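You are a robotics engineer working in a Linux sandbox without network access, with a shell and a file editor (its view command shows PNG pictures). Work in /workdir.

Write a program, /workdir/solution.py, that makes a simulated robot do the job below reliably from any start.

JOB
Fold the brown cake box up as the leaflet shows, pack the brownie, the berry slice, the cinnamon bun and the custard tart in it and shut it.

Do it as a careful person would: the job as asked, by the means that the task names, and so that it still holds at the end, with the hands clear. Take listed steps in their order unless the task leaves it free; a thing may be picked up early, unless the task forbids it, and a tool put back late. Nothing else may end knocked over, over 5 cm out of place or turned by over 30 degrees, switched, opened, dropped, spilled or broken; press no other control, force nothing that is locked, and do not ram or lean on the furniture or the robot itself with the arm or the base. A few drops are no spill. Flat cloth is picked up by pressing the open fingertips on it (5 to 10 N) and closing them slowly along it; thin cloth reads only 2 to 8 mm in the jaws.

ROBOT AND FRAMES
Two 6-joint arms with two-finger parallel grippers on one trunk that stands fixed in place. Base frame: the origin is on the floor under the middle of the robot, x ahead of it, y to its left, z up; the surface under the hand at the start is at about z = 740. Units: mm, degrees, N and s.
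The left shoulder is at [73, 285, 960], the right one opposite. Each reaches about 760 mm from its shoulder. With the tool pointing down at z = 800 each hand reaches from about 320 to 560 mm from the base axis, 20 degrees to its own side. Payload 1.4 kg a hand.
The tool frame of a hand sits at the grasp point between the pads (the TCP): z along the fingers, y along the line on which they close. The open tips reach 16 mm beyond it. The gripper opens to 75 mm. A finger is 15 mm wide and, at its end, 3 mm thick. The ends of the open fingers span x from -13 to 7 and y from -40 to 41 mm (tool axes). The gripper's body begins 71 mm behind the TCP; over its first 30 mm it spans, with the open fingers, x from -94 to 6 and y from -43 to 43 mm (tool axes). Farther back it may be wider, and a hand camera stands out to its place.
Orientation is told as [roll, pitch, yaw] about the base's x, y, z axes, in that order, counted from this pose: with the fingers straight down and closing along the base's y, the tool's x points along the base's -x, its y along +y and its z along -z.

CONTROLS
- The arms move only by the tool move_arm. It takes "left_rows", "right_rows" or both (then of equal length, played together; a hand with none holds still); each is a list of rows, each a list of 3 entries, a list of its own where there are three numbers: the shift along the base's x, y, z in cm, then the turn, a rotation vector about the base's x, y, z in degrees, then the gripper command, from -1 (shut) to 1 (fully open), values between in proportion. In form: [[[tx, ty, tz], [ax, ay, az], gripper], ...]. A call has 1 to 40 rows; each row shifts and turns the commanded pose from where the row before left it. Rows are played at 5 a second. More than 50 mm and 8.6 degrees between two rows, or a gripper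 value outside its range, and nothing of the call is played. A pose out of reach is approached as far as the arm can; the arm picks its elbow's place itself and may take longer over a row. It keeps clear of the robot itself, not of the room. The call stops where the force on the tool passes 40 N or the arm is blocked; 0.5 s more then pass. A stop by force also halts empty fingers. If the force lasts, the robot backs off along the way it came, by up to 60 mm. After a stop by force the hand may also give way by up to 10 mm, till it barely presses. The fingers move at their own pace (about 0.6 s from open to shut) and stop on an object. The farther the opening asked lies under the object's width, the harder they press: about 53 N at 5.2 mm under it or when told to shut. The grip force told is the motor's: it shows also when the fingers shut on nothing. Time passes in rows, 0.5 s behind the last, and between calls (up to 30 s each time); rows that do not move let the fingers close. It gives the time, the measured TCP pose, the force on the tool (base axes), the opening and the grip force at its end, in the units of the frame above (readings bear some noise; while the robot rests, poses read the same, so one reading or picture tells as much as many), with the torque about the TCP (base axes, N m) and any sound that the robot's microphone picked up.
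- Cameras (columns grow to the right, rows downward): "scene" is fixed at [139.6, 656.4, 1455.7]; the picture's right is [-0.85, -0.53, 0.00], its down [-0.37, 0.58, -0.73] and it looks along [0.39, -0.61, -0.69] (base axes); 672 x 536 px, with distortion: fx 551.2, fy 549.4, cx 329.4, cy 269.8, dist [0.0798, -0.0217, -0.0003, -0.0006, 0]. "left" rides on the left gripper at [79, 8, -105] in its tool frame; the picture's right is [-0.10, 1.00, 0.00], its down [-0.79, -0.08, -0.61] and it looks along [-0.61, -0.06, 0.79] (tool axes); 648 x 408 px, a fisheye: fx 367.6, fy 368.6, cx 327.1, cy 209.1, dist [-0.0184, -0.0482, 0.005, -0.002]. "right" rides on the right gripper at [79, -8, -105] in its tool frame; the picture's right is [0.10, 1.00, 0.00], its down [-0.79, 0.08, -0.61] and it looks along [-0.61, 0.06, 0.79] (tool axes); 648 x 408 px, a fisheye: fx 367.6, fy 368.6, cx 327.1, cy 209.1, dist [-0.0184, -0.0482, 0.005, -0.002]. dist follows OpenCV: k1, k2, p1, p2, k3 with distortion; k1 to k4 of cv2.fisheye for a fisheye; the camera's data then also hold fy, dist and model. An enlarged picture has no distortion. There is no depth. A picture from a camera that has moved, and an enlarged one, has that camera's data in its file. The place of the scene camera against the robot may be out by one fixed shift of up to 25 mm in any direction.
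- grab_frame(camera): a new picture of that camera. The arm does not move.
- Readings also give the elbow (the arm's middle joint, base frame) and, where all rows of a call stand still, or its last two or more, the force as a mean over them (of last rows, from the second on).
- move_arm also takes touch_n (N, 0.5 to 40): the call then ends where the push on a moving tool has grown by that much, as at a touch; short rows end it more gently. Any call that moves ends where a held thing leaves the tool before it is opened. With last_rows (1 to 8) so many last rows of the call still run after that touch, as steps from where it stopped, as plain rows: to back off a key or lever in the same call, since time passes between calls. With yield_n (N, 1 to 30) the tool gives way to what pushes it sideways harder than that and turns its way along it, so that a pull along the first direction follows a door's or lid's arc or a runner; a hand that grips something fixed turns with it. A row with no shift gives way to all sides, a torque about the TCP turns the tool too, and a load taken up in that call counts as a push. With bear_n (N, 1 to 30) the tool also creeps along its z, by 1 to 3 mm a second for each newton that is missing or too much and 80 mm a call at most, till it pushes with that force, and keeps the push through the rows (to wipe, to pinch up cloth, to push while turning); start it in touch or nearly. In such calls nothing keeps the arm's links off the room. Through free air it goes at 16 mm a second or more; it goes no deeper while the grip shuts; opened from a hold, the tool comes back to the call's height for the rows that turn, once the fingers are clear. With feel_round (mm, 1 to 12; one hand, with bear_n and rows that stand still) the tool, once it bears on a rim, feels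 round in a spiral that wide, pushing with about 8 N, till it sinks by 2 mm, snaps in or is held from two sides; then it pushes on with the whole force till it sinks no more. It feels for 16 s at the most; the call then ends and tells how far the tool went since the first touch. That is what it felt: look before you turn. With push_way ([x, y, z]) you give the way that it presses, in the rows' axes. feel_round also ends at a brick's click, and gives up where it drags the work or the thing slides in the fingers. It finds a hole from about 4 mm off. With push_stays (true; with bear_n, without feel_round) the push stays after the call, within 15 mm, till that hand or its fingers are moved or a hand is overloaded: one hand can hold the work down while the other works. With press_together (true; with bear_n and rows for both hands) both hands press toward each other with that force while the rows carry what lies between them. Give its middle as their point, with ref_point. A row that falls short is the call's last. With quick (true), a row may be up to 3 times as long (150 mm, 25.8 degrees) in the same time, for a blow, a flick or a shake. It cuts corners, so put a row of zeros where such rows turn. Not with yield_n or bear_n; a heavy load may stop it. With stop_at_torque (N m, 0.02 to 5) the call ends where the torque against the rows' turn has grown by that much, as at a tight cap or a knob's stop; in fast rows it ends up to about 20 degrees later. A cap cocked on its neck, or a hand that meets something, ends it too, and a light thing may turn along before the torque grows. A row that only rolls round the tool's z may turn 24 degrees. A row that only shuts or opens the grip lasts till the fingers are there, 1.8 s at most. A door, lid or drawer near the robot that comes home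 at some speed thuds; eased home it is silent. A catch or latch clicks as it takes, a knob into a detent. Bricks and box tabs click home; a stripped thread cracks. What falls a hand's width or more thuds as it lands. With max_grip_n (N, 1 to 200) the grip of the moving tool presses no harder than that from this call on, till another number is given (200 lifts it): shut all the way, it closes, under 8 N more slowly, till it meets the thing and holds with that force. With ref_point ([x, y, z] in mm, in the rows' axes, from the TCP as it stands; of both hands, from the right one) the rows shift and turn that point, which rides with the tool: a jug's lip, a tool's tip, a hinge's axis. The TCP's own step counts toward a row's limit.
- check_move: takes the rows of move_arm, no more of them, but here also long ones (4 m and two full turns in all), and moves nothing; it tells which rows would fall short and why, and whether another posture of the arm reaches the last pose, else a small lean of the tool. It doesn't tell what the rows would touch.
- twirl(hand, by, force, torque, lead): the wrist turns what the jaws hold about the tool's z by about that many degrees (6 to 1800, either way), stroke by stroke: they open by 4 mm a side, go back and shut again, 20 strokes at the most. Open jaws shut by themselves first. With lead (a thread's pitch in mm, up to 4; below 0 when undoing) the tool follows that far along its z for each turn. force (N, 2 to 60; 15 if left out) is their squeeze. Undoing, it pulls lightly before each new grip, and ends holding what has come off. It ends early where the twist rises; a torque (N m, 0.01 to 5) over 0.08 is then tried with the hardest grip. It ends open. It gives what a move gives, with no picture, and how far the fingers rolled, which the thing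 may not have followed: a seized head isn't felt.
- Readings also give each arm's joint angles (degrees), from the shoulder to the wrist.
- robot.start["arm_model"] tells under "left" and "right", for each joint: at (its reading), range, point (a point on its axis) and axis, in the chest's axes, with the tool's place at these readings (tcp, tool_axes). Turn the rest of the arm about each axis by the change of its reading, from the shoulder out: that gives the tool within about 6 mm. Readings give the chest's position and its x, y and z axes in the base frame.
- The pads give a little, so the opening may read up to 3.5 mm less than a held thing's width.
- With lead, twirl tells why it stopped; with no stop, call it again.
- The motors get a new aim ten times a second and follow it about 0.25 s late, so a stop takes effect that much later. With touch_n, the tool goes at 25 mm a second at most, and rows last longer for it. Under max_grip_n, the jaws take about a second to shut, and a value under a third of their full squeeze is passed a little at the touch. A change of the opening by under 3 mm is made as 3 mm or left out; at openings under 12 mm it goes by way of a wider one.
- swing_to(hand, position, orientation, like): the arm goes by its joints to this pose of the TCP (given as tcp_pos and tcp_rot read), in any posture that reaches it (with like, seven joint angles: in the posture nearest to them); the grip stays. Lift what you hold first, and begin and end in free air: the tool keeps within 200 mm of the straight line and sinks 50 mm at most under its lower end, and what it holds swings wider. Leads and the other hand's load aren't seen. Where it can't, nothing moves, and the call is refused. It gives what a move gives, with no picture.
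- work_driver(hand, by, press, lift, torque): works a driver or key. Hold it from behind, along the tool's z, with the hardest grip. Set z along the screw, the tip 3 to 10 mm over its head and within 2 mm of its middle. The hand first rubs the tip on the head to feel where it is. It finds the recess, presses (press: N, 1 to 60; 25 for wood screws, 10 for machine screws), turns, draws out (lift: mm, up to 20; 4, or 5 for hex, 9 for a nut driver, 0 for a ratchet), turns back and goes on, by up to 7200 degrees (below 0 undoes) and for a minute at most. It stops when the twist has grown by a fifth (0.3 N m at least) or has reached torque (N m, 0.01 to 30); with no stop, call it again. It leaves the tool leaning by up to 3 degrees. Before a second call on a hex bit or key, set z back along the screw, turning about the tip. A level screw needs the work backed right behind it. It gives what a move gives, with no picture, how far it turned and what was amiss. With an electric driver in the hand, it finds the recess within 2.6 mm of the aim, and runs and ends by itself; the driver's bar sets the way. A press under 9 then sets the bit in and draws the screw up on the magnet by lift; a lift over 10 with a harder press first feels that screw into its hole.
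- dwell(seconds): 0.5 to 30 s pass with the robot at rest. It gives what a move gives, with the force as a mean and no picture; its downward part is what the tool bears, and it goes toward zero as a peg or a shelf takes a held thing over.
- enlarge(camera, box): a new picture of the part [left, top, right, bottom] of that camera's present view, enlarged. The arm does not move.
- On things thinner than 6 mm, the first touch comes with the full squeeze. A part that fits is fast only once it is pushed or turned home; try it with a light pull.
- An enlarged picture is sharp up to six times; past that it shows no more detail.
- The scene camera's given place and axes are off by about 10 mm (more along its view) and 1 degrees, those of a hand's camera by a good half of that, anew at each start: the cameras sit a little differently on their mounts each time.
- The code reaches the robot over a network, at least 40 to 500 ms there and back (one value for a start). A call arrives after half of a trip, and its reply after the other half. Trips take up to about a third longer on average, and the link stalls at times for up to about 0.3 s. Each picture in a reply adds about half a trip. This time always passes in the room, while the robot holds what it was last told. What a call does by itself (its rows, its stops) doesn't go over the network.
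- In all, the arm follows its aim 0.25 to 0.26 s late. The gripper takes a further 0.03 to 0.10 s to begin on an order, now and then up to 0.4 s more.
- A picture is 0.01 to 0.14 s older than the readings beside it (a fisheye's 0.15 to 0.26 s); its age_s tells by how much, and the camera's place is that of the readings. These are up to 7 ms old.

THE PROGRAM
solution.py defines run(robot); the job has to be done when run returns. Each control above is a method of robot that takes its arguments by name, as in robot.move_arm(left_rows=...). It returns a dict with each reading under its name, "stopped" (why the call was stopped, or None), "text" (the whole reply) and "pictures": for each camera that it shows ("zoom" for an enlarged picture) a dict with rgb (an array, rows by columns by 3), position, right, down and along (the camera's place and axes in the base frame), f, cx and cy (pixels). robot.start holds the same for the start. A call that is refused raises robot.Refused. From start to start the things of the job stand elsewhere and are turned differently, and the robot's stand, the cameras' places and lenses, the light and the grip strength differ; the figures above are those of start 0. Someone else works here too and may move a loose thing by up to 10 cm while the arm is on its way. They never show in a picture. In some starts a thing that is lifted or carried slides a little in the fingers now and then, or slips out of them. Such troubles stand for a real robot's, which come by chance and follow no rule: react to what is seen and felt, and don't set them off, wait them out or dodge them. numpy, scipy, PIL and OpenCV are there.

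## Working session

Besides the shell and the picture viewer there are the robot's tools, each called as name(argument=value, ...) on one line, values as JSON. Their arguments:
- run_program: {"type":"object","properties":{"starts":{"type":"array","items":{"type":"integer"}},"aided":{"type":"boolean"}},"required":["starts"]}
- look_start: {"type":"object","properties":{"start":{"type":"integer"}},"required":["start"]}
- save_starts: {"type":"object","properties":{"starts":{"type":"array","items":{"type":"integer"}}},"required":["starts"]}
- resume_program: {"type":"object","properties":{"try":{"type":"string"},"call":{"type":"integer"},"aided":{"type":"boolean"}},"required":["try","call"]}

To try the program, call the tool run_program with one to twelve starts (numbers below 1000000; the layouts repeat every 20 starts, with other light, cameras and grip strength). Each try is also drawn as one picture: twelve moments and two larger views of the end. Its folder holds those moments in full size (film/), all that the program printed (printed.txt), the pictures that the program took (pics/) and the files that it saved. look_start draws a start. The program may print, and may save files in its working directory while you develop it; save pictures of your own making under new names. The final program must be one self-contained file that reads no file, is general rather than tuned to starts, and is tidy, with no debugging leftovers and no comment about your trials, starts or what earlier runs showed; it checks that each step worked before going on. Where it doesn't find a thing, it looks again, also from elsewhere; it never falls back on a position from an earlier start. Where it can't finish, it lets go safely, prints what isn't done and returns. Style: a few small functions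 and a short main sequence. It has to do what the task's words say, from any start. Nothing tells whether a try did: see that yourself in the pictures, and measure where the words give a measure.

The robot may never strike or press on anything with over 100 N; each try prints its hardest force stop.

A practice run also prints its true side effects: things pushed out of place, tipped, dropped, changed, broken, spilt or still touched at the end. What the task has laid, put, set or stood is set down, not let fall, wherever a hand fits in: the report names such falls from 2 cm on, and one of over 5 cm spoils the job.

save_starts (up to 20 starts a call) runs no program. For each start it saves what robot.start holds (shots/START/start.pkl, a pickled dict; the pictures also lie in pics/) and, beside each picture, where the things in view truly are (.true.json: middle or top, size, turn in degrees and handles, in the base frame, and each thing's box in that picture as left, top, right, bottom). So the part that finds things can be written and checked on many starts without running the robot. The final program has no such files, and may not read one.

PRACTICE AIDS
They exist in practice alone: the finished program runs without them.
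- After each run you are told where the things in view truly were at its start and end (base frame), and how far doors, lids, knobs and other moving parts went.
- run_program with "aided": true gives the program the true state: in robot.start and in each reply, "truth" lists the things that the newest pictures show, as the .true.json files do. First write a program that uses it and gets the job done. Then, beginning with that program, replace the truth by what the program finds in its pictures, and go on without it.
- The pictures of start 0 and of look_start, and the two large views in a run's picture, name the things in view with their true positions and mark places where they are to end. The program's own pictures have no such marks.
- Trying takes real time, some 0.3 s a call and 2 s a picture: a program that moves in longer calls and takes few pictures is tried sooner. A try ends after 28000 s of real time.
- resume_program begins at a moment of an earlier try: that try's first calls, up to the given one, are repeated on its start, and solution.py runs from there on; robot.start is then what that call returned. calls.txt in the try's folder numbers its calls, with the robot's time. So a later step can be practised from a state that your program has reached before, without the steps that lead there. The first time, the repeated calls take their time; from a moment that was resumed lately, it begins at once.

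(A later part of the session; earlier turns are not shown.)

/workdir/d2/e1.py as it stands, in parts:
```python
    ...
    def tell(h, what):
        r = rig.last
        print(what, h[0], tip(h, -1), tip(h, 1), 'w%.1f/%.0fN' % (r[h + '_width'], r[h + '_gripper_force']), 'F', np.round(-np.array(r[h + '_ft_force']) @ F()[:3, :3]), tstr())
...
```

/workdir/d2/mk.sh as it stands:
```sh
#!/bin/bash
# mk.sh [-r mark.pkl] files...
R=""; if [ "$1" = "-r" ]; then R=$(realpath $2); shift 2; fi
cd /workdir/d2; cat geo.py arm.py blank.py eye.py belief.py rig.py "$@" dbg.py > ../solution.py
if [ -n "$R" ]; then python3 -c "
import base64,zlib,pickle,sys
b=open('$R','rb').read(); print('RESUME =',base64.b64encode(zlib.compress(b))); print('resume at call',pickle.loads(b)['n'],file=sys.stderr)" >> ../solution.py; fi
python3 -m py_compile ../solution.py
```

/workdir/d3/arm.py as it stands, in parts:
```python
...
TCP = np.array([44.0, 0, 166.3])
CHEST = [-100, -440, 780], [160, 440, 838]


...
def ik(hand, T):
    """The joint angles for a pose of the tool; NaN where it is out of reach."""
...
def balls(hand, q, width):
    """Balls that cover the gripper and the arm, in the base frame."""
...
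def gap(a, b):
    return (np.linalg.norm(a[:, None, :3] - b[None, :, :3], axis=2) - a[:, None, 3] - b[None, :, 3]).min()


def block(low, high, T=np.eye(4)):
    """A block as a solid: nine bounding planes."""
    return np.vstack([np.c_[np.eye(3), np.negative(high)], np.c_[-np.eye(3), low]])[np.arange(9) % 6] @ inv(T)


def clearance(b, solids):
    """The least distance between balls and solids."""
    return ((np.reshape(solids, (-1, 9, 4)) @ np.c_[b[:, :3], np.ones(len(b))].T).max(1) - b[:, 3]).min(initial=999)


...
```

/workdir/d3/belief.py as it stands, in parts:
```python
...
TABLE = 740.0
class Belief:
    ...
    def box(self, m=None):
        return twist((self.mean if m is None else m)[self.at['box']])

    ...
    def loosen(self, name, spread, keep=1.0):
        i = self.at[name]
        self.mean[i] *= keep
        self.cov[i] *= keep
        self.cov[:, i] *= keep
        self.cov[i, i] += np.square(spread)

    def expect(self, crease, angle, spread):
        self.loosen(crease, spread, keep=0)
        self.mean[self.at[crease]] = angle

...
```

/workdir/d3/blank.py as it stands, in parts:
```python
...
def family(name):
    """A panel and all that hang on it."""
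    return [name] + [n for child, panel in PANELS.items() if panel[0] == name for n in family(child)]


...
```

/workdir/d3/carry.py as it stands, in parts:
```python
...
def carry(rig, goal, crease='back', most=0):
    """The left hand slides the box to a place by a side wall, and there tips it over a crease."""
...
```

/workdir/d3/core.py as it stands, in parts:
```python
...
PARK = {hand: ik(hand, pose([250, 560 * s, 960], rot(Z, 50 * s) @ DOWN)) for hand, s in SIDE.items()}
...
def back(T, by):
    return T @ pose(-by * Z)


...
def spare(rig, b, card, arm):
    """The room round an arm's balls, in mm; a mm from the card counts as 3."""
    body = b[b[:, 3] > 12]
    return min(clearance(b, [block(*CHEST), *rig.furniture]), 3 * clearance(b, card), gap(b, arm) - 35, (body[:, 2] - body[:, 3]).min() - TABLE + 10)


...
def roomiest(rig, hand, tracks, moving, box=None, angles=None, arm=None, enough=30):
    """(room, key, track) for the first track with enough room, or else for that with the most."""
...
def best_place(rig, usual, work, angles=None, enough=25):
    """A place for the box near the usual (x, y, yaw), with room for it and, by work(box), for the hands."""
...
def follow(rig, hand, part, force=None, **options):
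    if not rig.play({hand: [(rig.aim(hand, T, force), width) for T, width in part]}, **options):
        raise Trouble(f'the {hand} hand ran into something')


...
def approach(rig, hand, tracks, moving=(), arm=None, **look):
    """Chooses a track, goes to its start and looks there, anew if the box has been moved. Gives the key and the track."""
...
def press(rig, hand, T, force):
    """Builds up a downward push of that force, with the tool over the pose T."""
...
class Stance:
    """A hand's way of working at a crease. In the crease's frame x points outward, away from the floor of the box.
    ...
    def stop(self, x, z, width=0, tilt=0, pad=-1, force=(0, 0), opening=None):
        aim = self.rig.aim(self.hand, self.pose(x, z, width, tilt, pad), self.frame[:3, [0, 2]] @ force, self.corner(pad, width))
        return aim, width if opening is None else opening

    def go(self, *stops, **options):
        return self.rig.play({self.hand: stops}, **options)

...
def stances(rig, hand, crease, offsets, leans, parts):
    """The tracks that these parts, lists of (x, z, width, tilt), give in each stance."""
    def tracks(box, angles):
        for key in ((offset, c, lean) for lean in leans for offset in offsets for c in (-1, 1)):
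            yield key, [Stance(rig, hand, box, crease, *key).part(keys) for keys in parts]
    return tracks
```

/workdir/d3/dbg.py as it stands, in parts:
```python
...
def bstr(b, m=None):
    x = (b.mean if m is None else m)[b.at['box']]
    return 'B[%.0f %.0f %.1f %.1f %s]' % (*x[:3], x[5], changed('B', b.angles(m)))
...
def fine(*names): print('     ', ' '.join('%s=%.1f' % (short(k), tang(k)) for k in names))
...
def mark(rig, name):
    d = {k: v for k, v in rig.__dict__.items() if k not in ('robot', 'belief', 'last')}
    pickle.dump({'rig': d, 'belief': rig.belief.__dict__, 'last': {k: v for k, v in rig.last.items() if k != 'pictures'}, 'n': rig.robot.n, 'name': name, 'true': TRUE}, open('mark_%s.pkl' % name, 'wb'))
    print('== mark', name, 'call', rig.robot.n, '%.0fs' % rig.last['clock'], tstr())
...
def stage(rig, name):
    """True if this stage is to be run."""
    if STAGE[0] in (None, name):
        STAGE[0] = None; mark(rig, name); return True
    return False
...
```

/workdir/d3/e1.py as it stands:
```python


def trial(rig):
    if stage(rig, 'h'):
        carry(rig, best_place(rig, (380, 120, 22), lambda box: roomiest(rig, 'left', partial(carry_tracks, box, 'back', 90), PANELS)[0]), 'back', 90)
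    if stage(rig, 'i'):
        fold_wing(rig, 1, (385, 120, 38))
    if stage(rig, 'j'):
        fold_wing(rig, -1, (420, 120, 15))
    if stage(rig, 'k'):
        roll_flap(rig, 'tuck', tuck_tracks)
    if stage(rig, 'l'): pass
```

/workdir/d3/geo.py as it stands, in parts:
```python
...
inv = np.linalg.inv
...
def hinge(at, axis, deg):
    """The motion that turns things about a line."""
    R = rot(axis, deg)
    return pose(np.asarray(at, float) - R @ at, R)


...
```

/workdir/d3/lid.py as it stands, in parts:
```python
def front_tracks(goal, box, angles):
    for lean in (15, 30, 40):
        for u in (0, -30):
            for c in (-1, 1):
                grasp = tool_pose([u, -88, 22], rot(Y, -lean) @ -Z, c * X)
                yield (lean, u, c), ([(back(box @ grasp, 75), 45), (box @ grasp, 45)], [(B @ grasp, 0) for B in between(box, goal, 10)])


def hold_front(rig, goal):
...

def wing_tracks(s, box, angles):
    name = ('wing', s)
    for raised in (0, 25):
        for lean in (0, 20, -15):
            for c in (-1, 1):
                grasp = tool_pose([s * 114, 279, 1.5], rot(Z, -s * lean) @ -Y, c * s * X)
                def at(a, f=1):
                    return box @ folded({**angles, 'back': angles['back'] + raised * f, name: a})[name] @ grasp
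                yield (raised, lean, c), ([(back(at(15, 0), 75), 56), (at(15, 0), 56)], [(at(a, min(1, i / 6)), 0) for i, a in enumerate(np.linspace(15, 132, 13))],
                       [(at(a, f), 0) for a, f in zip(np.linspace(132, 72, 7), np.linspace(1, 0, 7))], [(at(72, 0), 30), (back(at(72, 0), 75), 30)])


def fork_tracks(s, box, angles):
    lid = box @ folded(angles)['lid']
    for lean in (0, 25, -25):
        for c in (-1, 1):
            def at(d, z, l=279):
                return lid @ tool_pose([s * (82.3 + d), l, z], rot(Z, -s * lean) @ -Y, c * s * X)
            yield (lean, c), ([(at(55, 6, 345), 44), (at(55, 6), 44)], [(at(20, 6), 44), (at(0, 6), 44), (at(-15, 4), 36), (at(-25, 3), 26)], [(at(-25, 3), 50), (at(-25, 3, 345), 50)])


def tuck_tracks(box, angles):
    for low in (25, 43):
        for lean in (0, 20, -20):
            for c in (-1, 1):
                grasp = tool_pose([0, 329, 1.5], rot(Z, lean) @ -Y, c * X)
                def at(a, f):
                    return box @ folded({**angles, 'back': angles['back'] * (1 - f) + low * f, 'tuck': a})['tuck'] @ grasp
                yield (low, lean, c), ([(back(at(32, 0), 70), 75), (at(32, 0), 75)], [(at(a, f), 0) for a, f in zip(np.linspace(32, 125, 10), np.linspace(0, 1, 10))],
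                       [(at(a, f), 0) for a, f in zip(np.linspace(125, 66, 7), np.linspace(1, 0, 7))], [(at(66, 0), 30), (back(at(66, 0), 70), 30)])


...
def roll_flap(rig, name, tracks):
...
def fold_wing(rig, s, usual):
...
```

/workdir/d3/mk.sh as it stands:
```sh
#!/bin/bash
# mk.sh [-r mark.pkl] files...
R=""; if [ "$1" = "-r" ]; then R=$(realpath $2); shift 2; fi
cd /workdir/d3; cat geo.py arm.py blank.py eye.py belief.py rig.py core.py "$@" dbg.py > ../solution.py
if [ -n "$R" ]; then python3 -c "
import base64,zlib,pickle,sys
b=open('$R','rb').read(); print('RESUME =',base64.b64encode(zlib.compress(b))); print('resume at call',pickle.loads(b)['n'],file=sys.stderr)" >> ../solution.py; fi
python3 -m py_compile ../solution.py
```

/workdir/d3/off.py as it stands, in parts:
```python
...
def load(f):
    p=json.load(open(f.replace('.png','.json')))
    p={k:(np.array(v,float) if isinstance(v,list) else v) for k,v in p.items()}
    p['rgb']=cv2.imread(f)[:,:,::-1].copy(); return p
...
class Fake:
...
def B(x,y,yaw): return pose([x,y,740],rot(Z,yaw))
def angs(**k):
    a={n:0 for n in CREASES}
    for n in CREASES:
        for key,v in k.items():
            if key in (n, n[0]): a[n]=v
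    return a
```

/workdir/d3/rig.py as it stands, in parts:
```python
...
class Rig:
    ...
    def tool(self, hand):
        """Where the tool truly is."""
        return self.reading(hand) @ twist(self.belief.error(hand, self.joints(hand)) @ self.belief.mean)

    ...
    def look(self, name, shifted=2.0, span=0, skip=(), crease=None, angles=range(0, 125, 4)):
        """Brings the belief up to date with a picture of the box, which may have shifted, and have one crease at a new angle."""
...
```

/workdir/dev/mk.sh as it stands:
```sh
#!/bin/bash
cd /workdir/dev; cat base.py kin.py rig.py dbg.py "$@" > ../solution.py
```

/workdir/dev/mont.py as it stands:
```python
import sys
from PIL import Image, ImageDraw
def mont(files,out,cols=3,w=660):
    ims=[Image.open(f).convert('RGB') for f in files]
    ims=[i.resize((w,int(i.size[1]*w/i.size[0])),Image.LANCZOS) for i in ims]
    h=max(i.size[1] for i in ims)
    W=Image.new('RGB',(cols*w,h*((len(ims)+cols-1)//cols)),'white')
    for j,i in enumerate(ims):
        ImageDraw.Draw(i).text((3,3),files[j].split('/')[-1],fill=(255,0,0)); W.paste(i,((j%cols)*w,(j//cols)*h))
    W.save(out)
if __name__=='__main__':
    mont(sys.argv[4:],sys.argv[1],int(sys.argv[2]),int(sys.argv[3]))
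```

resume_program(try="runs/055_start30", call=330, aided=true)

```text
start 30: the program ran to its end; ended at 686 s after 68 calls; force stops 0; side effects: cake box front is still touched; cake box inner is still touched; picture: runs/059_start30/film.png
truly, at the start (base frame, mm): brown cake box middle [368.0, 164.0, 741.0], turned 2.0 degrees; brownie middle [612.0, -214.0, 759.0], turned -116.0 degrees; brown cake box inside top [368.0, 166.0, 743.0], turned 2.0 degrees; berry slice middle [570.0, -293.0, 759.0], turned -122.0 degrees; cinnamon bun middle [529.0, -170.0, 761.0], turned -99.0 degrees; custard tart middle [488.0, -248.0, 759.0], turned -119.0 degrees; brown cake box front wall middle [372.0, 47.0, 741.0], turned to -0.0 degrees (shut 90.0, open 0.0); brown cake box left front ear middle [260.0, 43.0, 741.0], turned to -0.0 degrees (shut 90.0, open 0.0); brown cake box wall top middle [373.0, 18.0, 741.0], turned to -0.0 degrees (shut 90.0, open 0.0); brown cake box left side middle [256.0, 160.0, 741.0], turned to 0.0 degrees (shut 90.0, open 0.0); brown cake box inner wall middle [374.0, -10.0, 741.0], turned to -0.0 degrees (shut 90.0, open 0.0); brown cake box right front ear middle [484.0, 51.0, 741.0], turned to -0.0 degrees (shut 90.0, open 0.0); brown cake box right side middle [480.0, 168.0, 741.0], turned to 0.0 degrees (shut 90.0, open 0.0); brown cake box back wall middle [364.0, 282.0, 741.0], turned to -0.0 degrees (shut 90.0, open 0.0); brown cake box left back ear middle [252.0, 277.0, 741.0], turned to 0.0 degrees (shut 90.0, open 0.0); brown cake box right back ear middle [476.0, 285.0, 741.0], turned to 0.0 degrees (shut 90.0, open 0.0)
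truly, at the end (base frame, mm): brown cake box middle [435.0, 121.0, 741.0], turned 14.0 degrees; brownie middle [612.0, -214.0, 759.0], turned -116.0 degrees; brown cake box inside top [435.0, 123.0, 743.0], turned 14.0 degrees; berry slice middle [570.0, -293.0, 759.0], turned -122.0 degrees; cinnamon bun middle [529.0, -170.0, 761.0], turned -99.0 degrees; custard tart middle [488.0, -248.0, 759.0], turned -119.0 degrees; brown cake box inner wall middle [456.0, 39.0, 768.0], turned to 97.3 degrees (shut 90.0, open 0.0); brown cake box front wall middle [458.0, 33.0, 767.0], turned to 90.0 degrees (shut 90.0, open 0.0); brown cake box wall top middle [457.0, 36.0, 793.0], turned to 83.3 degrees (shut 90.0, open 0.0); brown cake box left front ear middle [401.0, 22.0, 767.0], turned to 89.6 degrees (shut 90.0, open 0.0); brown cake box left side middle [351.0, 100.0, 767.0], turned to 89.4 degrees (shut 90.0, open 0.0); brown cake box right side middle [520.0, 143.0, 767.0], turned to 88.9 degrees (shut 90.0, open 0.0); brown cake box left back ear middle [356.0, 196.0, 767.0], turned to 83.4 degrees (shut 90.0, open 0.0); brown cake box right back ear middle [470.0, 227.0, 768.0], turned to 78.1 degrees (shut 90.0, open 0.0); brown cake box back wall middle [407.0, 235.0, 742.0], turned to 1.8 degrees (shut 90.0, open 0.0); brown cake box lid middle [380.0, 343.0, 755.0], turned to 5.8 degrees (shut 90.0, open 0.0)
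truly, parts that move: brown cake box front wall turns from 90 (shut) to 0 (open) degrees: -0 at the start, -0 to 90 on the way, 90 at the end; brown cake box left front ear turns from 90 (shut) to 0 (open) degrees: -0 at the start, -0 to 89.6 on the way, 89.6 at the end; brown cake box wall top turns from 90 (shut) to 0 (open) degrees: -0 at the start, -0 to 83.3 on the way, 83.3 at the end; brown cake box left side turns from 90 (shut) to 0 (open) degrees: 0 at the start, 0 to 91.4 on the way, 89.4 at the end; brown cake box inner wall turns from 90 (shut) to 0 (open) degrees: -0 at the start, -0 to 97.3 on the way, 97.3 at the end; brown cake box right front ear turns from 90 (shut) to 0 (open) degrees: -0 at the start, -0 to 89.6 on the way, 89.6 at the end; brown cake box right side turns from 90 (shut) to 0 (open) degrees: 0 at the start, 0 to 88.9 on the way, 88.9 at the end; brown cake box back wall turns from 90 (shut) to 0 (open) degrees: -0 at the start, -0.2 to 19.6 on the way, 1.8 at the end
 B[405 120 738.3 30.0 wing+=68]
  fork [102. 225. 133.] w43.9/0 F [-1. -1. -1.] T[416 126 741 29.0 ]
  fork [ 82. 225. 132.] w43.9/0 F [-2. -1. -1.] T[416 126 741 29.0 ]
  fork [ 67. 226. 131.] w36.1/0 F [-1.  0.  2.] T[416 126 741 29.0 ]
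  fork [ 57. 226. 131.] w26.0/0 F [-2. -1.  1.] T[416 126 741 29.0 ]
  squeeze [ 57. 226. 131.] w0.0/11 F [-0.  0.  1.] T[416 126 741 29.0 ]
  free [ 58. 273. 176.] w50.1/0 F [1. 1. 0.] T[416 126 741 29.0 ]
== mark j call 368 634s T[416 126 741 29.0 ]
  place room 24 [420. 120.  15.]
  hold [-14. -97.  17.] w8.7/55 F [ -3.   1. -14.] T[435 121 742 14.0 ]
  plan left wing_tracks room 24 (0, 20, 1)
  look B[420 120 738.3 15.0 wing+=95]
  ! 646 ["left hand out of reach: row 2 (row 2: the arm would meet the robot's body; short by 20.0 mm and 0.0 degrees)"]
  pinch [-138.  269.  188.] w0.0/42 F [1. 0. 0.] T[435 121 741 14.0 ]
  ! 648 ["left hand out of reach: row 2 (row 2: the arm would meet the robot's body; short by 3.0 mm and 5.0 degrees)"]
  most [-138.  269.  188.] w0.0/41 F [1. 0. 0.] T[435 121 741 14.0 ]
  ! 651 ['left hand out of reach: row 11 (row 11: joint 4 at its end (1 is at the shoulder); short by 4.0 mm and 4.0 degrees)']
  ! 654 ['left hand out of reach: row 2 (row 2: joint 4 at its end (1 is at the shoulder); short by 19.0 mm and 0.0 degrees)']
  free [-165.  261.  198.] w29.9/0 F [-0. -0.  0.] T[435 121 741 14.0 ]
  plan left fork_tracks room 34 (25, 1)
  ! 655 ['left hand out of reach: row 1 (row 1: joint 4 at its end (1 is at the shoulder); short by 6.0 mm and 7.0 degrees)']
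  look B[420 120 738.3 15.0 wing-=68]
  ! 657 ["left hand out of reach: row 5 (row 5: the arm would meet the robot's body; short by 6.0 mm and 0.0 degrees)"]
  fork [-103.  265.  171.] w43.9/0 F [2. 0. 0.] T[435 121 741 14.0 ]
  fork [-83. 266. 172.] w43.9/0 F [ 0.  1. -0.] T[435 121 741 14.0 ]
  fork [-69. 266. 170.] w36.1/0 F [1. 0. 0.] T[435 121 741 14.0 ]
  fork [-59. 268. 170.] w26.0/0 F [2. 1. 0.] T[435 121 741 14.0 ]
  squeeze [-58. 268. 169.] w0.0/10 F [-0.  0. -1.] T[435 121 741 14.0 ]
  free [-57. 314. 216.] w50.6/0 F [-0.  2.  1.] T[435 121 741 14.0 ]
== mark k call 390 669s T[435 121 741 14.0 ]
  plan left tuck_tracks room 22 (25, 20, -1)
  look B[420 120 738.3 15.0 wing-=95]
  pinch [ -1. 258. 169.] w0.0/36 F [ 1. -0.  0.] T[435 121 741 14.0 ]
  most [ -1. 283. 103.] w0.0/37 F [-0. -0. -1.] T[435 121 741 14.0 ]
  free [-25. 228. 229.] w29.9/0 F [ 0. -0.  1.] T[435 121 741 14.0 ]
== mark l call 398 686s T[435 121 741 14.0 ]
```

```bash
cd /workdir; head -24 runs/059_start30/printed.txt; ls runs/059_start30
```

```text
== mark h call 330 551s T[351 120 742 6.0 ear++=75 ear-+=84 side+=89 side-=91 rim=83 inner=96 front=90 ear--=90 ear+-=90]
  place room 29 [380. 120.  14.]
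  plan left carry_tracks room 29 (np.float64(-20.0), -1, 0, 1)
  pinch [-86.   1.  24.] w2.1/55 F [-1.  1. -2.] T[353 119 743 5.0 tilt1 ]
  tip [-49.  32.  85.] w2.1/55 F [-1.  3. -4.] T[385 159 811 14.0 tilt34 lid=18 back=16]
  tip [-56.  97. 104.] w2.1/56 F [-1.  3. -8.] T[374 228 834 15.0 tilt46 lid=26 wing-=3 ear++=78 back=20]
  tip [-47.   5.  38.] w2.3/55 F [  1.  -6. -10.] T[388 147 761 13.0 tilt12 lid=8 back=3]
carried B[376 142 738.3 12.8 front=89 rim=90 inner=90 back=44 side-=90 ear--=90 ear-+=85 side+=88 ear+-=90 ear++=78] T[389 148 741 13.0 ]
== mark i call 342 579s T[389 148 741 13.0 ]
  place room 25 [405. 120.  30.]
  plan right front_tracks room 25 (40, 0, -1)
  hold [  45. -116.   19.] w8.7/55 F [  5.   2. -13.] T[416 126 741 29.0 ]
  plan left wing_tracks room 25 (25, 0, -1)
  look B[405 120 738.3 30.0 ]
  pinch [114. 220. 136.] w0.0/42 F [-1. -1.  0.] T[416 126 741 29.0 ]
  most [ 61. 136. 184.] w0.0/42 F [-2.  0. -1.] T[416 126 741 29.0 ]
  free [ 92. 260. 206.] w29.9/0 F [1. 1. 1.] T[416 126 741 29.0 ]
  plan left fork_tracks room 45 (0, -1)
  look B[405 120 738.3 30.0 wing+=68]
  fork [102. 225. 133.] w43.9/0 F [-1. -1. -1.] T[416 126 741 29.0 ]
  fork [ 82. 225. 132.] w43.9/0 F [-2. -1. -1.] T[416 126 741 29.0 ]
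  fork [ 67. 226. 131.] w36.1/0 F [-1.  0.  2.] T[416 126 741 29.0 ]
  fork [ 57. 226. 131.] w26.0/0 F [-2. -1.  1.] T[416 126 741 29.0 ]
  squeeze [ 57. 226. 131.] w0.0/11 F [-0.  0.  1.] T[416 126 741 29.0 ]
calls.txt
film
film.png
log.pkl
mark_h.pkl
mark_i.pkl
mark_j.pkl
mark_k.pkl
mark_l.pkl
pics
printed.txt
solution.py
v002_left.jpg
v011_left.jpg
v014_right.jpg
v019_scene.jpg
v021_left.jpg
v029_left.jpg
v041_scene.jpg
v043_left.jpg
v051_left.jpg
v061_left.jpg
```

View /workdir/runs/059_start30/film.png

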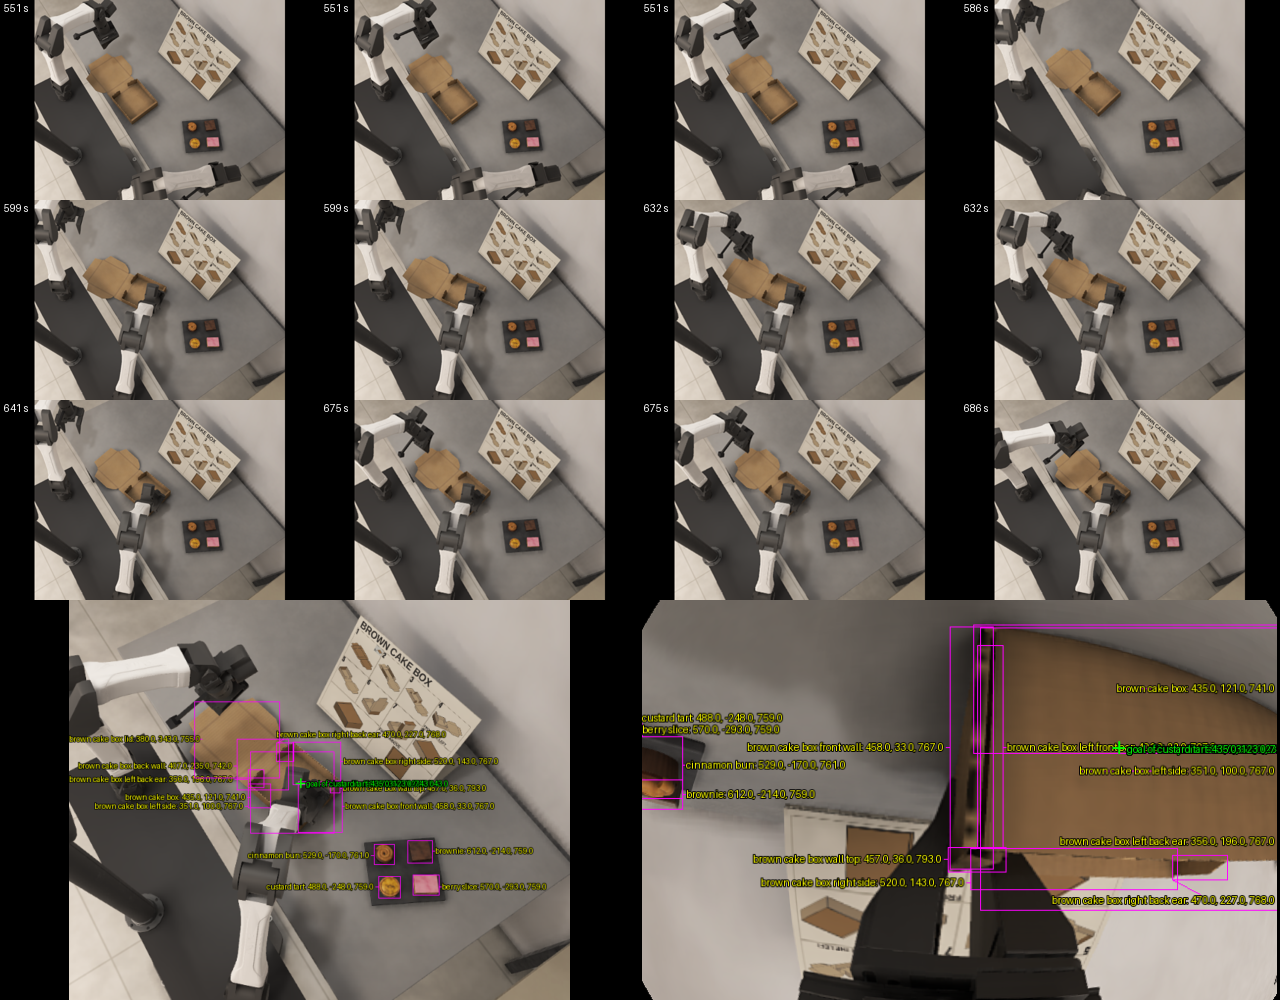

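```bash
cd /workdir
cat > tmp/t.py <<'E'
import os
os.environ['MODS']='geo arm blank eye belief rig core'
exec(open('/workdir/d3/off.py').read())
L=pickle.load(open('runs/059_start30/log.pkl','rb'))
for e in L:
    if 'cmd' in e and 'robot\'s body' in e['r']['text']:
        print([l for l in e['r']['text'].split('\n') if 'body' in l])
for i,e in enumerate(L):
    if 'cmd' in e and 644<e['r']['clock']<660:
        for what,q in (('read',np.delete(e['r']['left_joint angles'],2)),('cmd',ik('left',e['cmd']['left']))):
            if np.isnan(q[0]): continue
            b=balls('left',q,e['r']['left_width']); h=b[:-11]
            d=np.hypot(h[:,0]-60,h[:,1]-300)-h[:,3]; k=d.argmin()
            print(i,'%.0f'%e['r']['clock'],what,q.round(),'axis %.0f'%d[k],h[k].round(),'chest %.0f'%clearance(b,[block(*CHEST)]),'upper %.0f'%gap(h,b[-3:]),'fore %.0f'%gap(h,b[-8:-3]))
E
python3 tmp/t.py; grep -l "robot's body" runs/*/printed.txt
```

```text
["left hand out of reach, approached as far as the arm can: row 2 (row 2: the arm would meet the robot's body; short by 20.0 mm and 0.0 degrees)"]
["left hand out of reach, approached as far as the arm can: row 2 (row 2: the arm would meet the robot's body; short by 3.0 mm and 5.0 degrees)"]
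["left hand out of reach, approached as far as the arm can: row 5 (row 5: the arm would meet the robot's body; short by 6.0 mm and 0.0 degrees)"]
42 644 read [-57.  -8. 132.  69.  48. -25.] axis 56 [  97.  369. 1004.   22.] chest 65 upper 7 fore 18
42 644 cmd [-58.  -9. 133.  69.  47. -26.] axis 55 [  97.  367. 1004.   22.] chest 67 upper 7 fore 18
44 646 read [-58.  -8. 133.  69.  48. -25.] axis 56 [  97.  368. 1003.   22.] chest 65 upper 7 fore 18
44 646 cmd [-42.  -9. 146.  41.  46.  -4.] axis 58 [134. 329. 950.  22.] chest 48 upper 39 fore 34
45 647 read [-58.  -9. 133.  68.  48. -25.] axis 56 [  97.  368. 1003.   22.] chest 84 upper 7 fore 18
45 647 cmd [-42.  -9. 146.  41.  46.  -4.] axis 58 [134. 329. 950.  22.] chest 59 upper 39 fore 34
46 648 read [-58.  -9. 133.  68.  48. -25.] axis 56 [  97.  368. 1003.   22.] chest 84 upper 7 fore 18
46 648 cmd [-30.  12. 121.  69.  65. 105.] axis 181 [242. 395. 965.  24.] chest 86 upper 116 fore 17
47 651 read [-64.  -6. 133.  87.  42. -89.] axis 96 [ 75. 417. 949.  22.] chest 89 upper 43 fore 4
47 651 cmd [-32.  -6. 136.  50.  62.  56.] axis 157 [233. 353. 972.  24.] chest 84 upper 108 fore 28
48 653 read [-64.  -6. 133.  88.  42. -89.] axis 96 [ 75. 417. 949.  22.] chest 84 upper 43 fore 4
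48 653 cmd [-32.  -6. 136.  50.  62.  56.] axis 157 [233. 353. 972.  24.] chest 77 upper 108 fore 28
49 654 read [-64.  -6. 133.  88.  42. -89.] axis 96 [ 75. 417. 949.  22.] chest 84 upper 43 fore 4
49 654 cmd [-41.  -9. 123.  71.  63.  46.] axis 141 [ 223.  309. 1096.   22.] chest 114 upper 100 fore 15
50 655 read [-64.  -6. 133.  87.  42. -90.] axis 97 [ 76. 418. 948.  22.] chest 79 upper 43 fore 4
50 655 cmd [-62.  -8. 136.  68.  41. -45.] axis 64 [ 84. 383. 964.  22.] chest 60 upper 34 fore 19
52 657 read [-61.  -9. 139.  65.  40. -44.] axis 59 [ 86. 377. 956.  22.] chest 53 upper 36 fore 21
52 657 cmd [-50. -15. 152.  44.  39. -27.] axis 31 [ 98. 336. 918.  22.] chest 35 upper 52 fore 33
53 659 read [-54.  -6. 136.  56.  39. -33.] axis 82 [119. 385. 956.  22.] chest 67 upper 51 fore 26
53 659 cmd [-44.  -9. 148.  35.  39. -17.] axis 63 [132. 345. 919.  22.] chest 50 upper 67 fore 37
runs/009_start3/printed.txt
runs/010_start8/printed.txt
runs/030_start30/printed.txt
runs/034_start30/printed.txt
runs/059_start30/printed.txt
```

```bash
cd /workdir/d3; python3 - <<'E'
s=open('arm.py').read()
s=s.replace("CHEST = [-100, -440, 780], [160, 440, 838]\n","")
s=s.replace("def clearance(","BODY = [block([-100, -440, 780], [160, 440, 838]), block([0, 245, 838], [115, 355, 1000]), block([0, -355, 838], [115, -245, 1000])]\n\n\ndef clearance(")
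open('arm.py','w').write(s)
s=open('core.py').read()
s=s.replace("""    body = b[b[:, 3] > 12]
    return min(clearance(b, [block(*CHEST), *rig.furniture]), 3 * clearance(b, card), gap(b, arm) - 35, (body[:, 2] - body[:, 3]).min() - TABLE + 10)""",
"""    palm = b[:-11][b[:-11, 3] > 12]
    return min(clearance(b[:-3], BODY + rig.furniture), 3 * clearance(b, card), gap(b, arm) - 35, gap(palm, b[-3:]), (palm[:, 2] - palm[:, 3]).min() - TABLE + 10)""")
s=s.replace("[block(*CHEST), *rig.furniture]","BODY + rig.furniture")
open('core.py','w').write(s)
s=open('lid.py').read()
s=s.replace("def wing_tracks(",'''def way(angle):
    return np.array([np.cos(np.radians(angle)), np.sin(np.radians(angle))])


def behind_lid(back, lid, length, overlap, tilt=-35):
    """The key that has the fingertip so far below the far edge of a lid of that length."""
    return (*(51 * way(back) + length * way(back + lid) - overlap * way(max(back + lid, 105 + tilt))), 0, tilt)


def raise_tracks(rig):
    sweep = [behind_lid(0.62 * a, 0.38 * a, 216, np.interp(a, [15, 70, 130], [50, 72, 95])) for a in np.linspace(15, 130, 14)]
    return [[(305, 80, 0, -35), (300, 9, 0, -35)], [(252, 9, 0, -35)], sweep, [(0, 165, 0, -35), (100, 175, 0, -35), (190, 200, 0, -35)]]


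def raise_lid(rig, usual):
    belief, parts = rig.belief, raise_tracks(rig)
    tracks = stances(rig, 'left', 'back', (0, 30, -30), (20, 35, 5, -10), parts)
    hold_front(rig, best_place(rig, usual, lambda box: roomiest(rig, 'left', tracks, family('back'), box, arm=balls('right', PARK['right'], 0))[0]))
    key, _ = approach(rig, 'left', tracks, family('back'))
    h, held = Stance(rig, 'left', belief.box(), 'back', *key), rig.tool('right')
    come, under, sweep, leave = ([h.stop(*key) for key in keys] for keys in parts)
    h.go(*come, step=20)
    follow(rig, 'right', [(belief.box() @ hinge([0, -93, 0], X, a) @ inv(belief.box()) @ held, 0) for a in (0, 6, 12)], -4 * Z, turn=3); tell(rig, 'right', 'tilt')
    h.go(*under, step=10); tell(rig, 'left', 'under')
    follow(rig, 'right', [(held, 0)], -8 * Z, turn=3)
    press(rig, 'right', held, 16); tell(rig, 'right', 'down')
    for part in (sweep[:4], sweep[4:8], sweep[8:]):
        h.go(*part, step=15); tell(rig, 'left', 'sweep')
    h.go(*leave, step=20); tell(rig, 'left', 'left')
    belief.expect('back', 37, 6); belief.expect('lid', 21, 6); belief.loosen('tuck', 2)
    print(rig.look('left', shifted=3), rig.look('scene', shifted=0), bstr(belief)); fine('back', 'lid', 'tuck')


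def wing_tracks(''')
open('lid.py','w').write(s)
s=open('e1.py').read()
a=s.index("        carry(");b=s.index("\n",a)
s=s[:a]+"        raise_lid(rig, (400, 120, 20))\n        return mark(rig, 'i')"+s[b:]
open('e1.py','w').write(s)
E
cd ..; cat > tmp/p3.py <<'E'
import os
os.environ['MODS']='geo arm blank eye belief rig core carry lid'
exec(open('/workdir/d3/off.py').read())
rig=Fake(); a=angs(side=90,ear=88,front=90,rim=90,inner=90)
parts=raise_tracks(rig); print(np.round(parts[2])[:,:2].tolist())
tracks = stances(rig, 'left', 'back', (0, 30, -30), (20, 35, 5, -10), parts)
pls=((351,120,6),(400,120,0),(400,120,20),(351,120,25),(400,60,10),(400,160,30),(420,160,10),(380,170,0),(380,170,15))
for pl in pls:
    r=roomiest(rig,'left',tracks,family('back'),B(*pl),a); print(pl,round(r[0]),r[1])
a['back']=37; a['lid']=21
for pl in pls:
    print(pl,[(round(r[0]),r[1]) for r in [roomiest(rig,'left',f,family('back'),B(*pl),{**a,**k}) for f,k in ((partial(wing_tracks,1),{}),(partial(fork_tracks,1),{('wing',1):70}),(partial(wing_tracks,-1),{}),(partial(fork_tracks,-1),{('wing',-1):70}),(tuck_tracks,{('wing',1):95,('wing',-1):95}))]])
E
python3 tmp/p3.py
```

```text
[[242.0, 17.0], [229.0, 50.0], [210.0, 81.0], [187.0, 108.0], [159.0, 133.0], [128.0, 152.0], [94.0, 168.0], [66.0, 175.0], [41.0, 178.0], [16.0, 178.0], [-8.0, 173.0], [-31.0, 166.0], [-51.0, 156.0], [-69.0, 143.0]]
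(351, 120, 6) 37 (0, 1, 20)
(400, 120, 0) 46 (0, 1, 20)
(400, 120, 20) 29 (30, 1, 5)
(351, 120, 25) 12 (30, 1, -10)
(400, 60, 10) 31 (0, 1, 20)
(400, 160, 30) 24 (30, 1, 5)
(420, 160, 10) 46 (0, 1, 20)
(380, 170, 0) 42 (0, 1, 35)
(380, 170, 15) 46 (0, 1, 20)
(351, 120, 6) [(-109, (25, -15, -1)), (-60, (-25, -1)), (-3, (0, 0, 1)), (-8, (0, 1)), (22, (25, 20, -1))]
(400, 120, 0) [(-146, (25, -15, -1)), (-60, (-25, -1)), (21, (0, 20, 1)), (2, (25, 1)), (19, (25, 20, -1))]
(400, 120, 20) [(17, (25, 0, -1)), (12, (0, -1)), (-50, (0, -15, 1)), (-31, (0, 1)), (-131, (25, 20, -1))]
(351, 120, 25) [(25, (25, 0, -1)), (40, (0, -1)), (-50, (0, -15, 1)), (-102, (-25, 1)), (-122, (25, 20, -1))]
(400, 60, 10) [(12, (25, -15, -1)), (-60, (-25, -1)), (-121, (0, -15, 1)), (1, (0, 1)), (-143, (25, 20, -1))]
(400, 160, 30) [(25, (25, 0, -1)), (31, (0, -1)), (-50, (0, -15, 1)), (-31, (0, 1)), (-130, (25, 20, -1))]
(420, 160, 10) [(-123, (25, -15, -1)), (-60, (-25, -1)), (17, (0, 20, 1)), (1, (0, 1)), (22, (25, 20, -1))]
(380, 170, 0) [(-157, (0, 0, 1)), (-60, (-25, -1)), (19, (0, 20, 1)), (37, (25, 1)), (22, (25, 20, -1))]
(380, 170, 15) [(-110, (25, -15, -1)), (-60, (-25, -1)), (-7, (0, 0, 1)), (1, (0, 1)), (22, (25, 20, -1))]
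```

```bash
cd /workdir/d3; python3 - <<'E'
s=open('lid.py').read()
s=s.replace("np.linspace(15, 130, 14)","np.linspace(15, 115, 12)").replace("[(0, 165, 0, -35), (100, 175, 0, -35), (190, 200, 0, -35)]","[(40, 175, 0, -35), (130, 170, 0, -35), (200, 190, 0, -35)]")
s=s.replace("belief.expect('back', 37, 6); belief.expect('lid', 21, 6)","belief.expect('back', 33, 6); belief.expect('lid', 16, 6)")
s=s.replace("back(at(15, 0), 75)","back(at(15, 0), 45)").replace("back(at(72, 0), 75)","back(at(72, 0), 45)").replace("for raised in (0, 25):","for raised in (0, 20, -15):").replace("for lean in (0, 20, -15):","for lean in (0, 20, -15, 35):")
s=s.replace("([(at(55, 6, 345), 44), (at(55, 6), 44)],","([(at(55, 6, 310), 44), (at(50, 6), 44)],").replace("[(at(-25, 3), 50), (at(-25, 3, 345), 50)]","[(at(-25, 3), 50), (at(10, 6), 50), (at(50, 6, 300), 50)]")
s=s.replace("back(at(32, 0), 70)","back(at(32, 0), 45)").replace("back(at(66, 0), 70)","back(at(66, 0), 45)").replace("for low in (25, 43):","for low in (15, 33):").replace("for lean in (0, 20, -20):","for lean in (0, 20, 40, -20):")
open('lid.py','w').write(s)
E
cd ..; sed -i "s/a\['back'\]=37; a\['lid'\]=21/a['back']=33; a['lid']=16; pls=((400,120,0),(420,160,10),(400,170,5),(380,170,0),(400,140,20),(400,160,30),(370,160,35),(370,170,45))/" tmp/p3.py; python3 tmp/p3.py | tail -8
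```

```text
(400, 120, 0) [(-155, (0, 0, 1)), (-60, (-25, -1)), (24, (0, 20, 1)), (21, (25, 1)), (22, (15, 20, -1))]
(420, 160, 10) [(-163, (0, 0, 1)), (-60, (-25, -1)), (14, (0, 20, 1)), (13, (25, 1)), (22, (15, 20, -1))]
(400, 170, 5) [(-144, (0, 0, 1)), (-60, (-25, -1)), (24, (0, 20, 1)), (48, (25, 1)), (22, (15, 20, -1))]
(380, 170, 0) [(-149, (0, 0, 1)), (-60, (-25, -1)), (24, (0, 20, 1)), (48, (25, 1)), (22, (15, 20, -1))]
(400, 140, 20) [(8, (20, 0, -1)), (22, (0, -1)), (-16, (0, 0, 1)), (-20, (0, 1)), (22, (15, 20, -1))]
(400, 160, 30) [(25, (20, 0, -1)), (53, (0, -1)), (-42, (0, 0, 1)), (-56, (0, 1)), (20, (15, 20, -1))]
(370, 160, 35) [(25, (20, 0, -1)), (37, (0, -1)), (-42, (-15, 0, 1)), (-57, (-25, 1)), (12, (15, 0, -1))]
(370, 170, 45) [(25, (20, 0, -1)), (-2, (0, -1)), (-44, (0, 20, -1)), (-57, (-25, 1)), (0, (15, 0, -1))]
```

```bash
cd /workdir/d3; cat > e1.py <<'E'


def trial(rig):
    if stage(rig, 'h'):
        raise_lid(rig, (390, 170, 5))
    if stage(rig, 'i'):
        fold_wing(rig, -1, (390, 170, 3))
    if stage(rig, 'j'):
        fold_wing(rig, 1, (390, 160, 30))
    if stage(rig, 'k'):
        hold_front(rig, best_place(rig, (400, 160, 20), lambda box: roomiest(rig, 'left', tuck_tracks, family('back'), box, arm=balls('right', PARK['right'], 0))[0]))
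        roll_flap(rig, 'tuck', tuck_tracks)
    if stage(rig, 'l'): pass
E
sed -i 's/for lean in (15, 30, 40):/for lean in (30, 40):/' lid.py
cd ..; d3/mk.sh -r runs/055*/mark_h.pkl carry.py lid.py e1.py
```

```text
resume at call 330
```

resume_program(try="runs/055_start30", call=330, aided=true)

```text
start 30: the program ran to its end; ended at 637 s after 47 calls; force stops 0; side effects: cake box front is still touched; cake box inner is still touched; picture: runs/060_start30/film.png
truly, at the start (base frame, mm): brown cake box middle [368.0, 164.0, 741.0], turned 2.0 degrees; brownie middle [612.0, -214.0, 759.0], turned -116.0 degrees; brown cake box inside top [368.0, 166.0, 743.0], turned 2.0 degrees; berry slice middle [570.0, -293.0, 759.0], turned -122.0 degrees; cinnamon bun middle [529.0, -170.0, 761.0], turned -99.0 degrees; custard tart middle [488.0, -248.0, 759.0], turned -119.0 degrees; brown cake box front wall middle [372.0, 47.0, 741.0], turned to -0.0 degrees (shut 90.0, open 0.0); brown cake box left front ear middle [260.0, 43.0, 741.0], turned to -0.0 degrees (shut 90.0, open 0.0); brown cake box wall top middle [373.0, 18.0, 741.0], turned to -0.0 degrees (shut 90.0, open 0.0); brown cake box left side middle [256.0, 160.0, 741.0], turned to 0.0 degrees (shut 90.0, open 0.0); brown cake box inner wall middle [374.0, -10.0, 741.0], turned to -0.0 degrees (shut 90.0, open 0.0); brown cake box right front ear middle [484.0, 51.0, 741.0], turned to -0.0 degrees (shut 90.0, open 0.0); brown cake box right side middle [480.0, 168.0, 741.0], turned to 0.0 degrees (shut 90.0, open 0.0); brown cake box back wall middle [364.0, 282.0, 741.0], turned to -0.0 degrees (shut 90.0, open 0.0); brown cake box left back ear middle [252.0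, 277.0, 741.0], turned to 0.0 degrees (shut 90.0, open 0.0); brown cake box right back ear middle [476.0, 285.0, 741.0], turned to 0.0 degrees (shut 90.0, open 0.0)
truly, at the end (base frame, mm): brown cake box middle [401.0, 173.0, 742.0], turned 27.0 degrees; brownie middle [612.0, -214.0, 759.0], turned -116.0 degrees; brown cake box inside top [400.0, 175.0, 743.0], turned 27.0 degrees; berry slice middle [570.0, -293.0, 759.0], turned -122.0 degrees; cinnamon bun middle [529.0, -170.0, 761.0], turned -99.0 degrees; custard tart middle [488.0, -248.0, 759.0], turned -119.0 degrees; brown cake box inner wall middle [440.0, 98.0, 768.0], turned to 97.0 degrees (shut 90.0, open 0.0); brown cake box front wall middle [443.0, 92.0, 767.0], turned to 90.1 degrees (shut 90.0, open 0.0); brown cake box wall top middle [441.0, 95.0, 793.0], turned to 83.6 degrees (shut 90.0, open 0.0); brown cake box left front ear middle [391.0, 68.0, 766.0], turned to 89.7 degrees (shut 90.0, open 0.0); brown cake box left side middle [324.0, 133.0, 767.0], turned to 91.1 degrees (shut 90.0, open 0.0); brown cake box right side middle [478.0, 213.0, 767.0], turned to 89.0 degrees (shut 90.0, open 0.0); brown cake box lid flap middle [268.0, 428.0, 871.0], turned to 1.3 degrees (shut 90.0, open 0.0); brown cake box left back ear middle [308.0, 227.0, 766.0], turned to 84.3 degrees (shut 90.0, open 0.0); brown cake box right back ear middle [409.0, 285.0, 767.0], turned to 74.7 degrees (shut 90.0, open 0.0); brown cake box back wall middle [347.0, 277.0, 742.0], turned to -0.0 degrees (shut 90.0, open 0.0)
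truly, parts that move: brown cake box front wall turns from 90 (shut) to 0 (open) degrees: -0 at the start, -0 to 90.4 on the way, 90.1 at the end; brown cake box left front ear turns from 90 (shut) to 0 (open) degrees: -0 at the start, -0 to 89.9 on the way, 89.7 at the end; brown cake box wall top turns from 90 (shut) to 0 (open) degrees: -0 at the start, -0 to 83.6 on the way, 83.6 at the end; brown cake box left side turns from 90 (shut) to 0 (open) degrees: 0 at the start, 0 to 91.4 on the way, 91.1 at the end; brown cake box inner wall turns from 90 (shut) to 0 (open) degrees: -0 at the start, -0 to 97.2 on the way, 97 at the end; brown cake box right front ear turns from 90 (shut) to 0 (open) degrees: -0 at the start, -0 to 89.8 on the way, 89.6 at the end; brown cake box right side turns from 90 (shut) to 0 (open) degrees: 0 at the start, 0 to 89 on the way, 89 at the end; brown cake box back wall turns from 90 (shut) to 0 (open) degrees: -0 at the start, -0.5 to -0 on the way, -0 at the end
== mark h call 330 551s T[351 120 742 6.0 ear++=75 ear-+=84 side+=89 side-=91 rim=83 inner=96 front=90 ear--=90 ear+-=90]
  place room 43 [390. 170.   5.]
  plan right front_tracks room 25 (30, 0, -1)
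  hold [ 56. -41.  17.] w8.5/55 F [  4.   2. -16.] T[401 174 742 5.0 ]
  plan left tracks room 44 (0, 1, 20)
  tilt [  2. -93.  18.] w8.7/55 F [  3.   1. -13.] T[402 172 758 5.0 tilt11 ]
  under [  4. 343.   8.] w0.0/42 F [-2. -2.  1.] T[402 173 758 5.0 tilt11 ]
  down [  2. -86.  17.] w8.5/55 F [  1.   2. -12.] T[403 175 742 5.0 lid=5]
  sweep [  9. 283. 110.] w0.0/42 F [-1. -3.  1.] T[405 173 742 4.0 tuck=3 lid=32]
  sweep [  7. 156. 177.] w0.0/42 F [-2. -2. -0.] T[405 173 742 4.0 tilt1 lid=73]
  sweep [  6.  55. 166.] w0.0/42 F [1. 0. 1.] T[405 173 742 4.0 lid=110]
  left [  7. 292. 193.] w0.0/42 F [ 2.  2. -0.] T[405 173 742 4.0 lid=45]
True True B[395 168 738.1 4.9 front=89 rim=91 inner=90 back=21 lid=30 side-=90 ear--=90 ear-+=85 side+=88 ear+-=90 ear++=78]
      back=-0.0 lid=45.0 tuck=1.3
== mark i call 351 586s T[405 173 742 4.0 ]
  place room 24 [390. 170.   3.]
  hold [ -5. -87.  16.] w8.7/55 F [ -2.  -0. -17.] T[406 172 742 3.0 ]
  plan left wing_tracks room 24 (0, 20, 1)
  look B[396 167 738.1 3.8 tuck=2]
  pinch [-112.  219.  130.] w0.0/43 F [ 1.  1. -1.] T[406 172 742 3.0 ]
  most [-59. 206. 140.] w0.0/43 F [-0.  1. -1.] T[406 172 742 3.0 ]
  free [-96. 216. 186.] w29.9/0 F [-0. -0.  1.] T[406 172 742 3.0 ]
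  plan left fork_tracks room 48 (25, 1)
  look B[396 167 738.1 3.8 wing-=68]
  fork [-103.  222.  127.] w43.9/0 F [-0.  1. -1.] T[406 172 741 3.0 ]
  fork [-82. 223. 127.] w43.9/0 F [ 1.  1. -0.] T[406 172 741 3.0 ]
  fork [-67. 225. 126.] w36.1/0 F [ 1.  1. -0.] T[406 172 741 3.0 ]
  fork [-56. 226. 126.] w26.0/0 F [1. 1. 0.] T[406 172 741 3.0 ]
  squeeze [-56. 226. 125.] w0.0/11 F [ 0.  0. -0.] T[406 172 741 3.0 ]
  free [-129.  235.  145.] w49.9/0 F [-0. -1.  1.] T[406 172 741 3.0 lid=42]
== mark j call 373 629s T[406 172 741 3.0 ]
  place room 25 [390. 160.  30.]
  hold [ 32. -83.  16.] w8.5/55 F [  3.   2. -14.] T[401 173 742 27.0 ]
  plan left wing_tracks room -108 (20, 0, -1)
CRASH Trouble('the left hand has no room to work') [('fold_wing', 979), ('roll_flap', 966), ('reach_lid', 959), ('approach', 760)] T[401 173 742 27.0 ]
```

```bash
cd /workdir; ls runs/060_start30/*.jpg; python3 dev/mont.py tmp/a.png 2 648 $(ls runs/060_start30/v*.jpg | sed -n 3,8p)
```

```text
runs/060_start30/v002_right.jpg
runs/060_start30/v008_scene.jpg
runs/060_start30/v010_left.jpg
runs/060_start30/v019_left.jpg
runs/060_start30/v020_scene.jpg
runs/060_start30/v024_scene.jpg
runs/060_start30/v026_left.jpg
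runs/060_start30/v034_left.jpg
runs/060_start30/v046_scene.jpg
```

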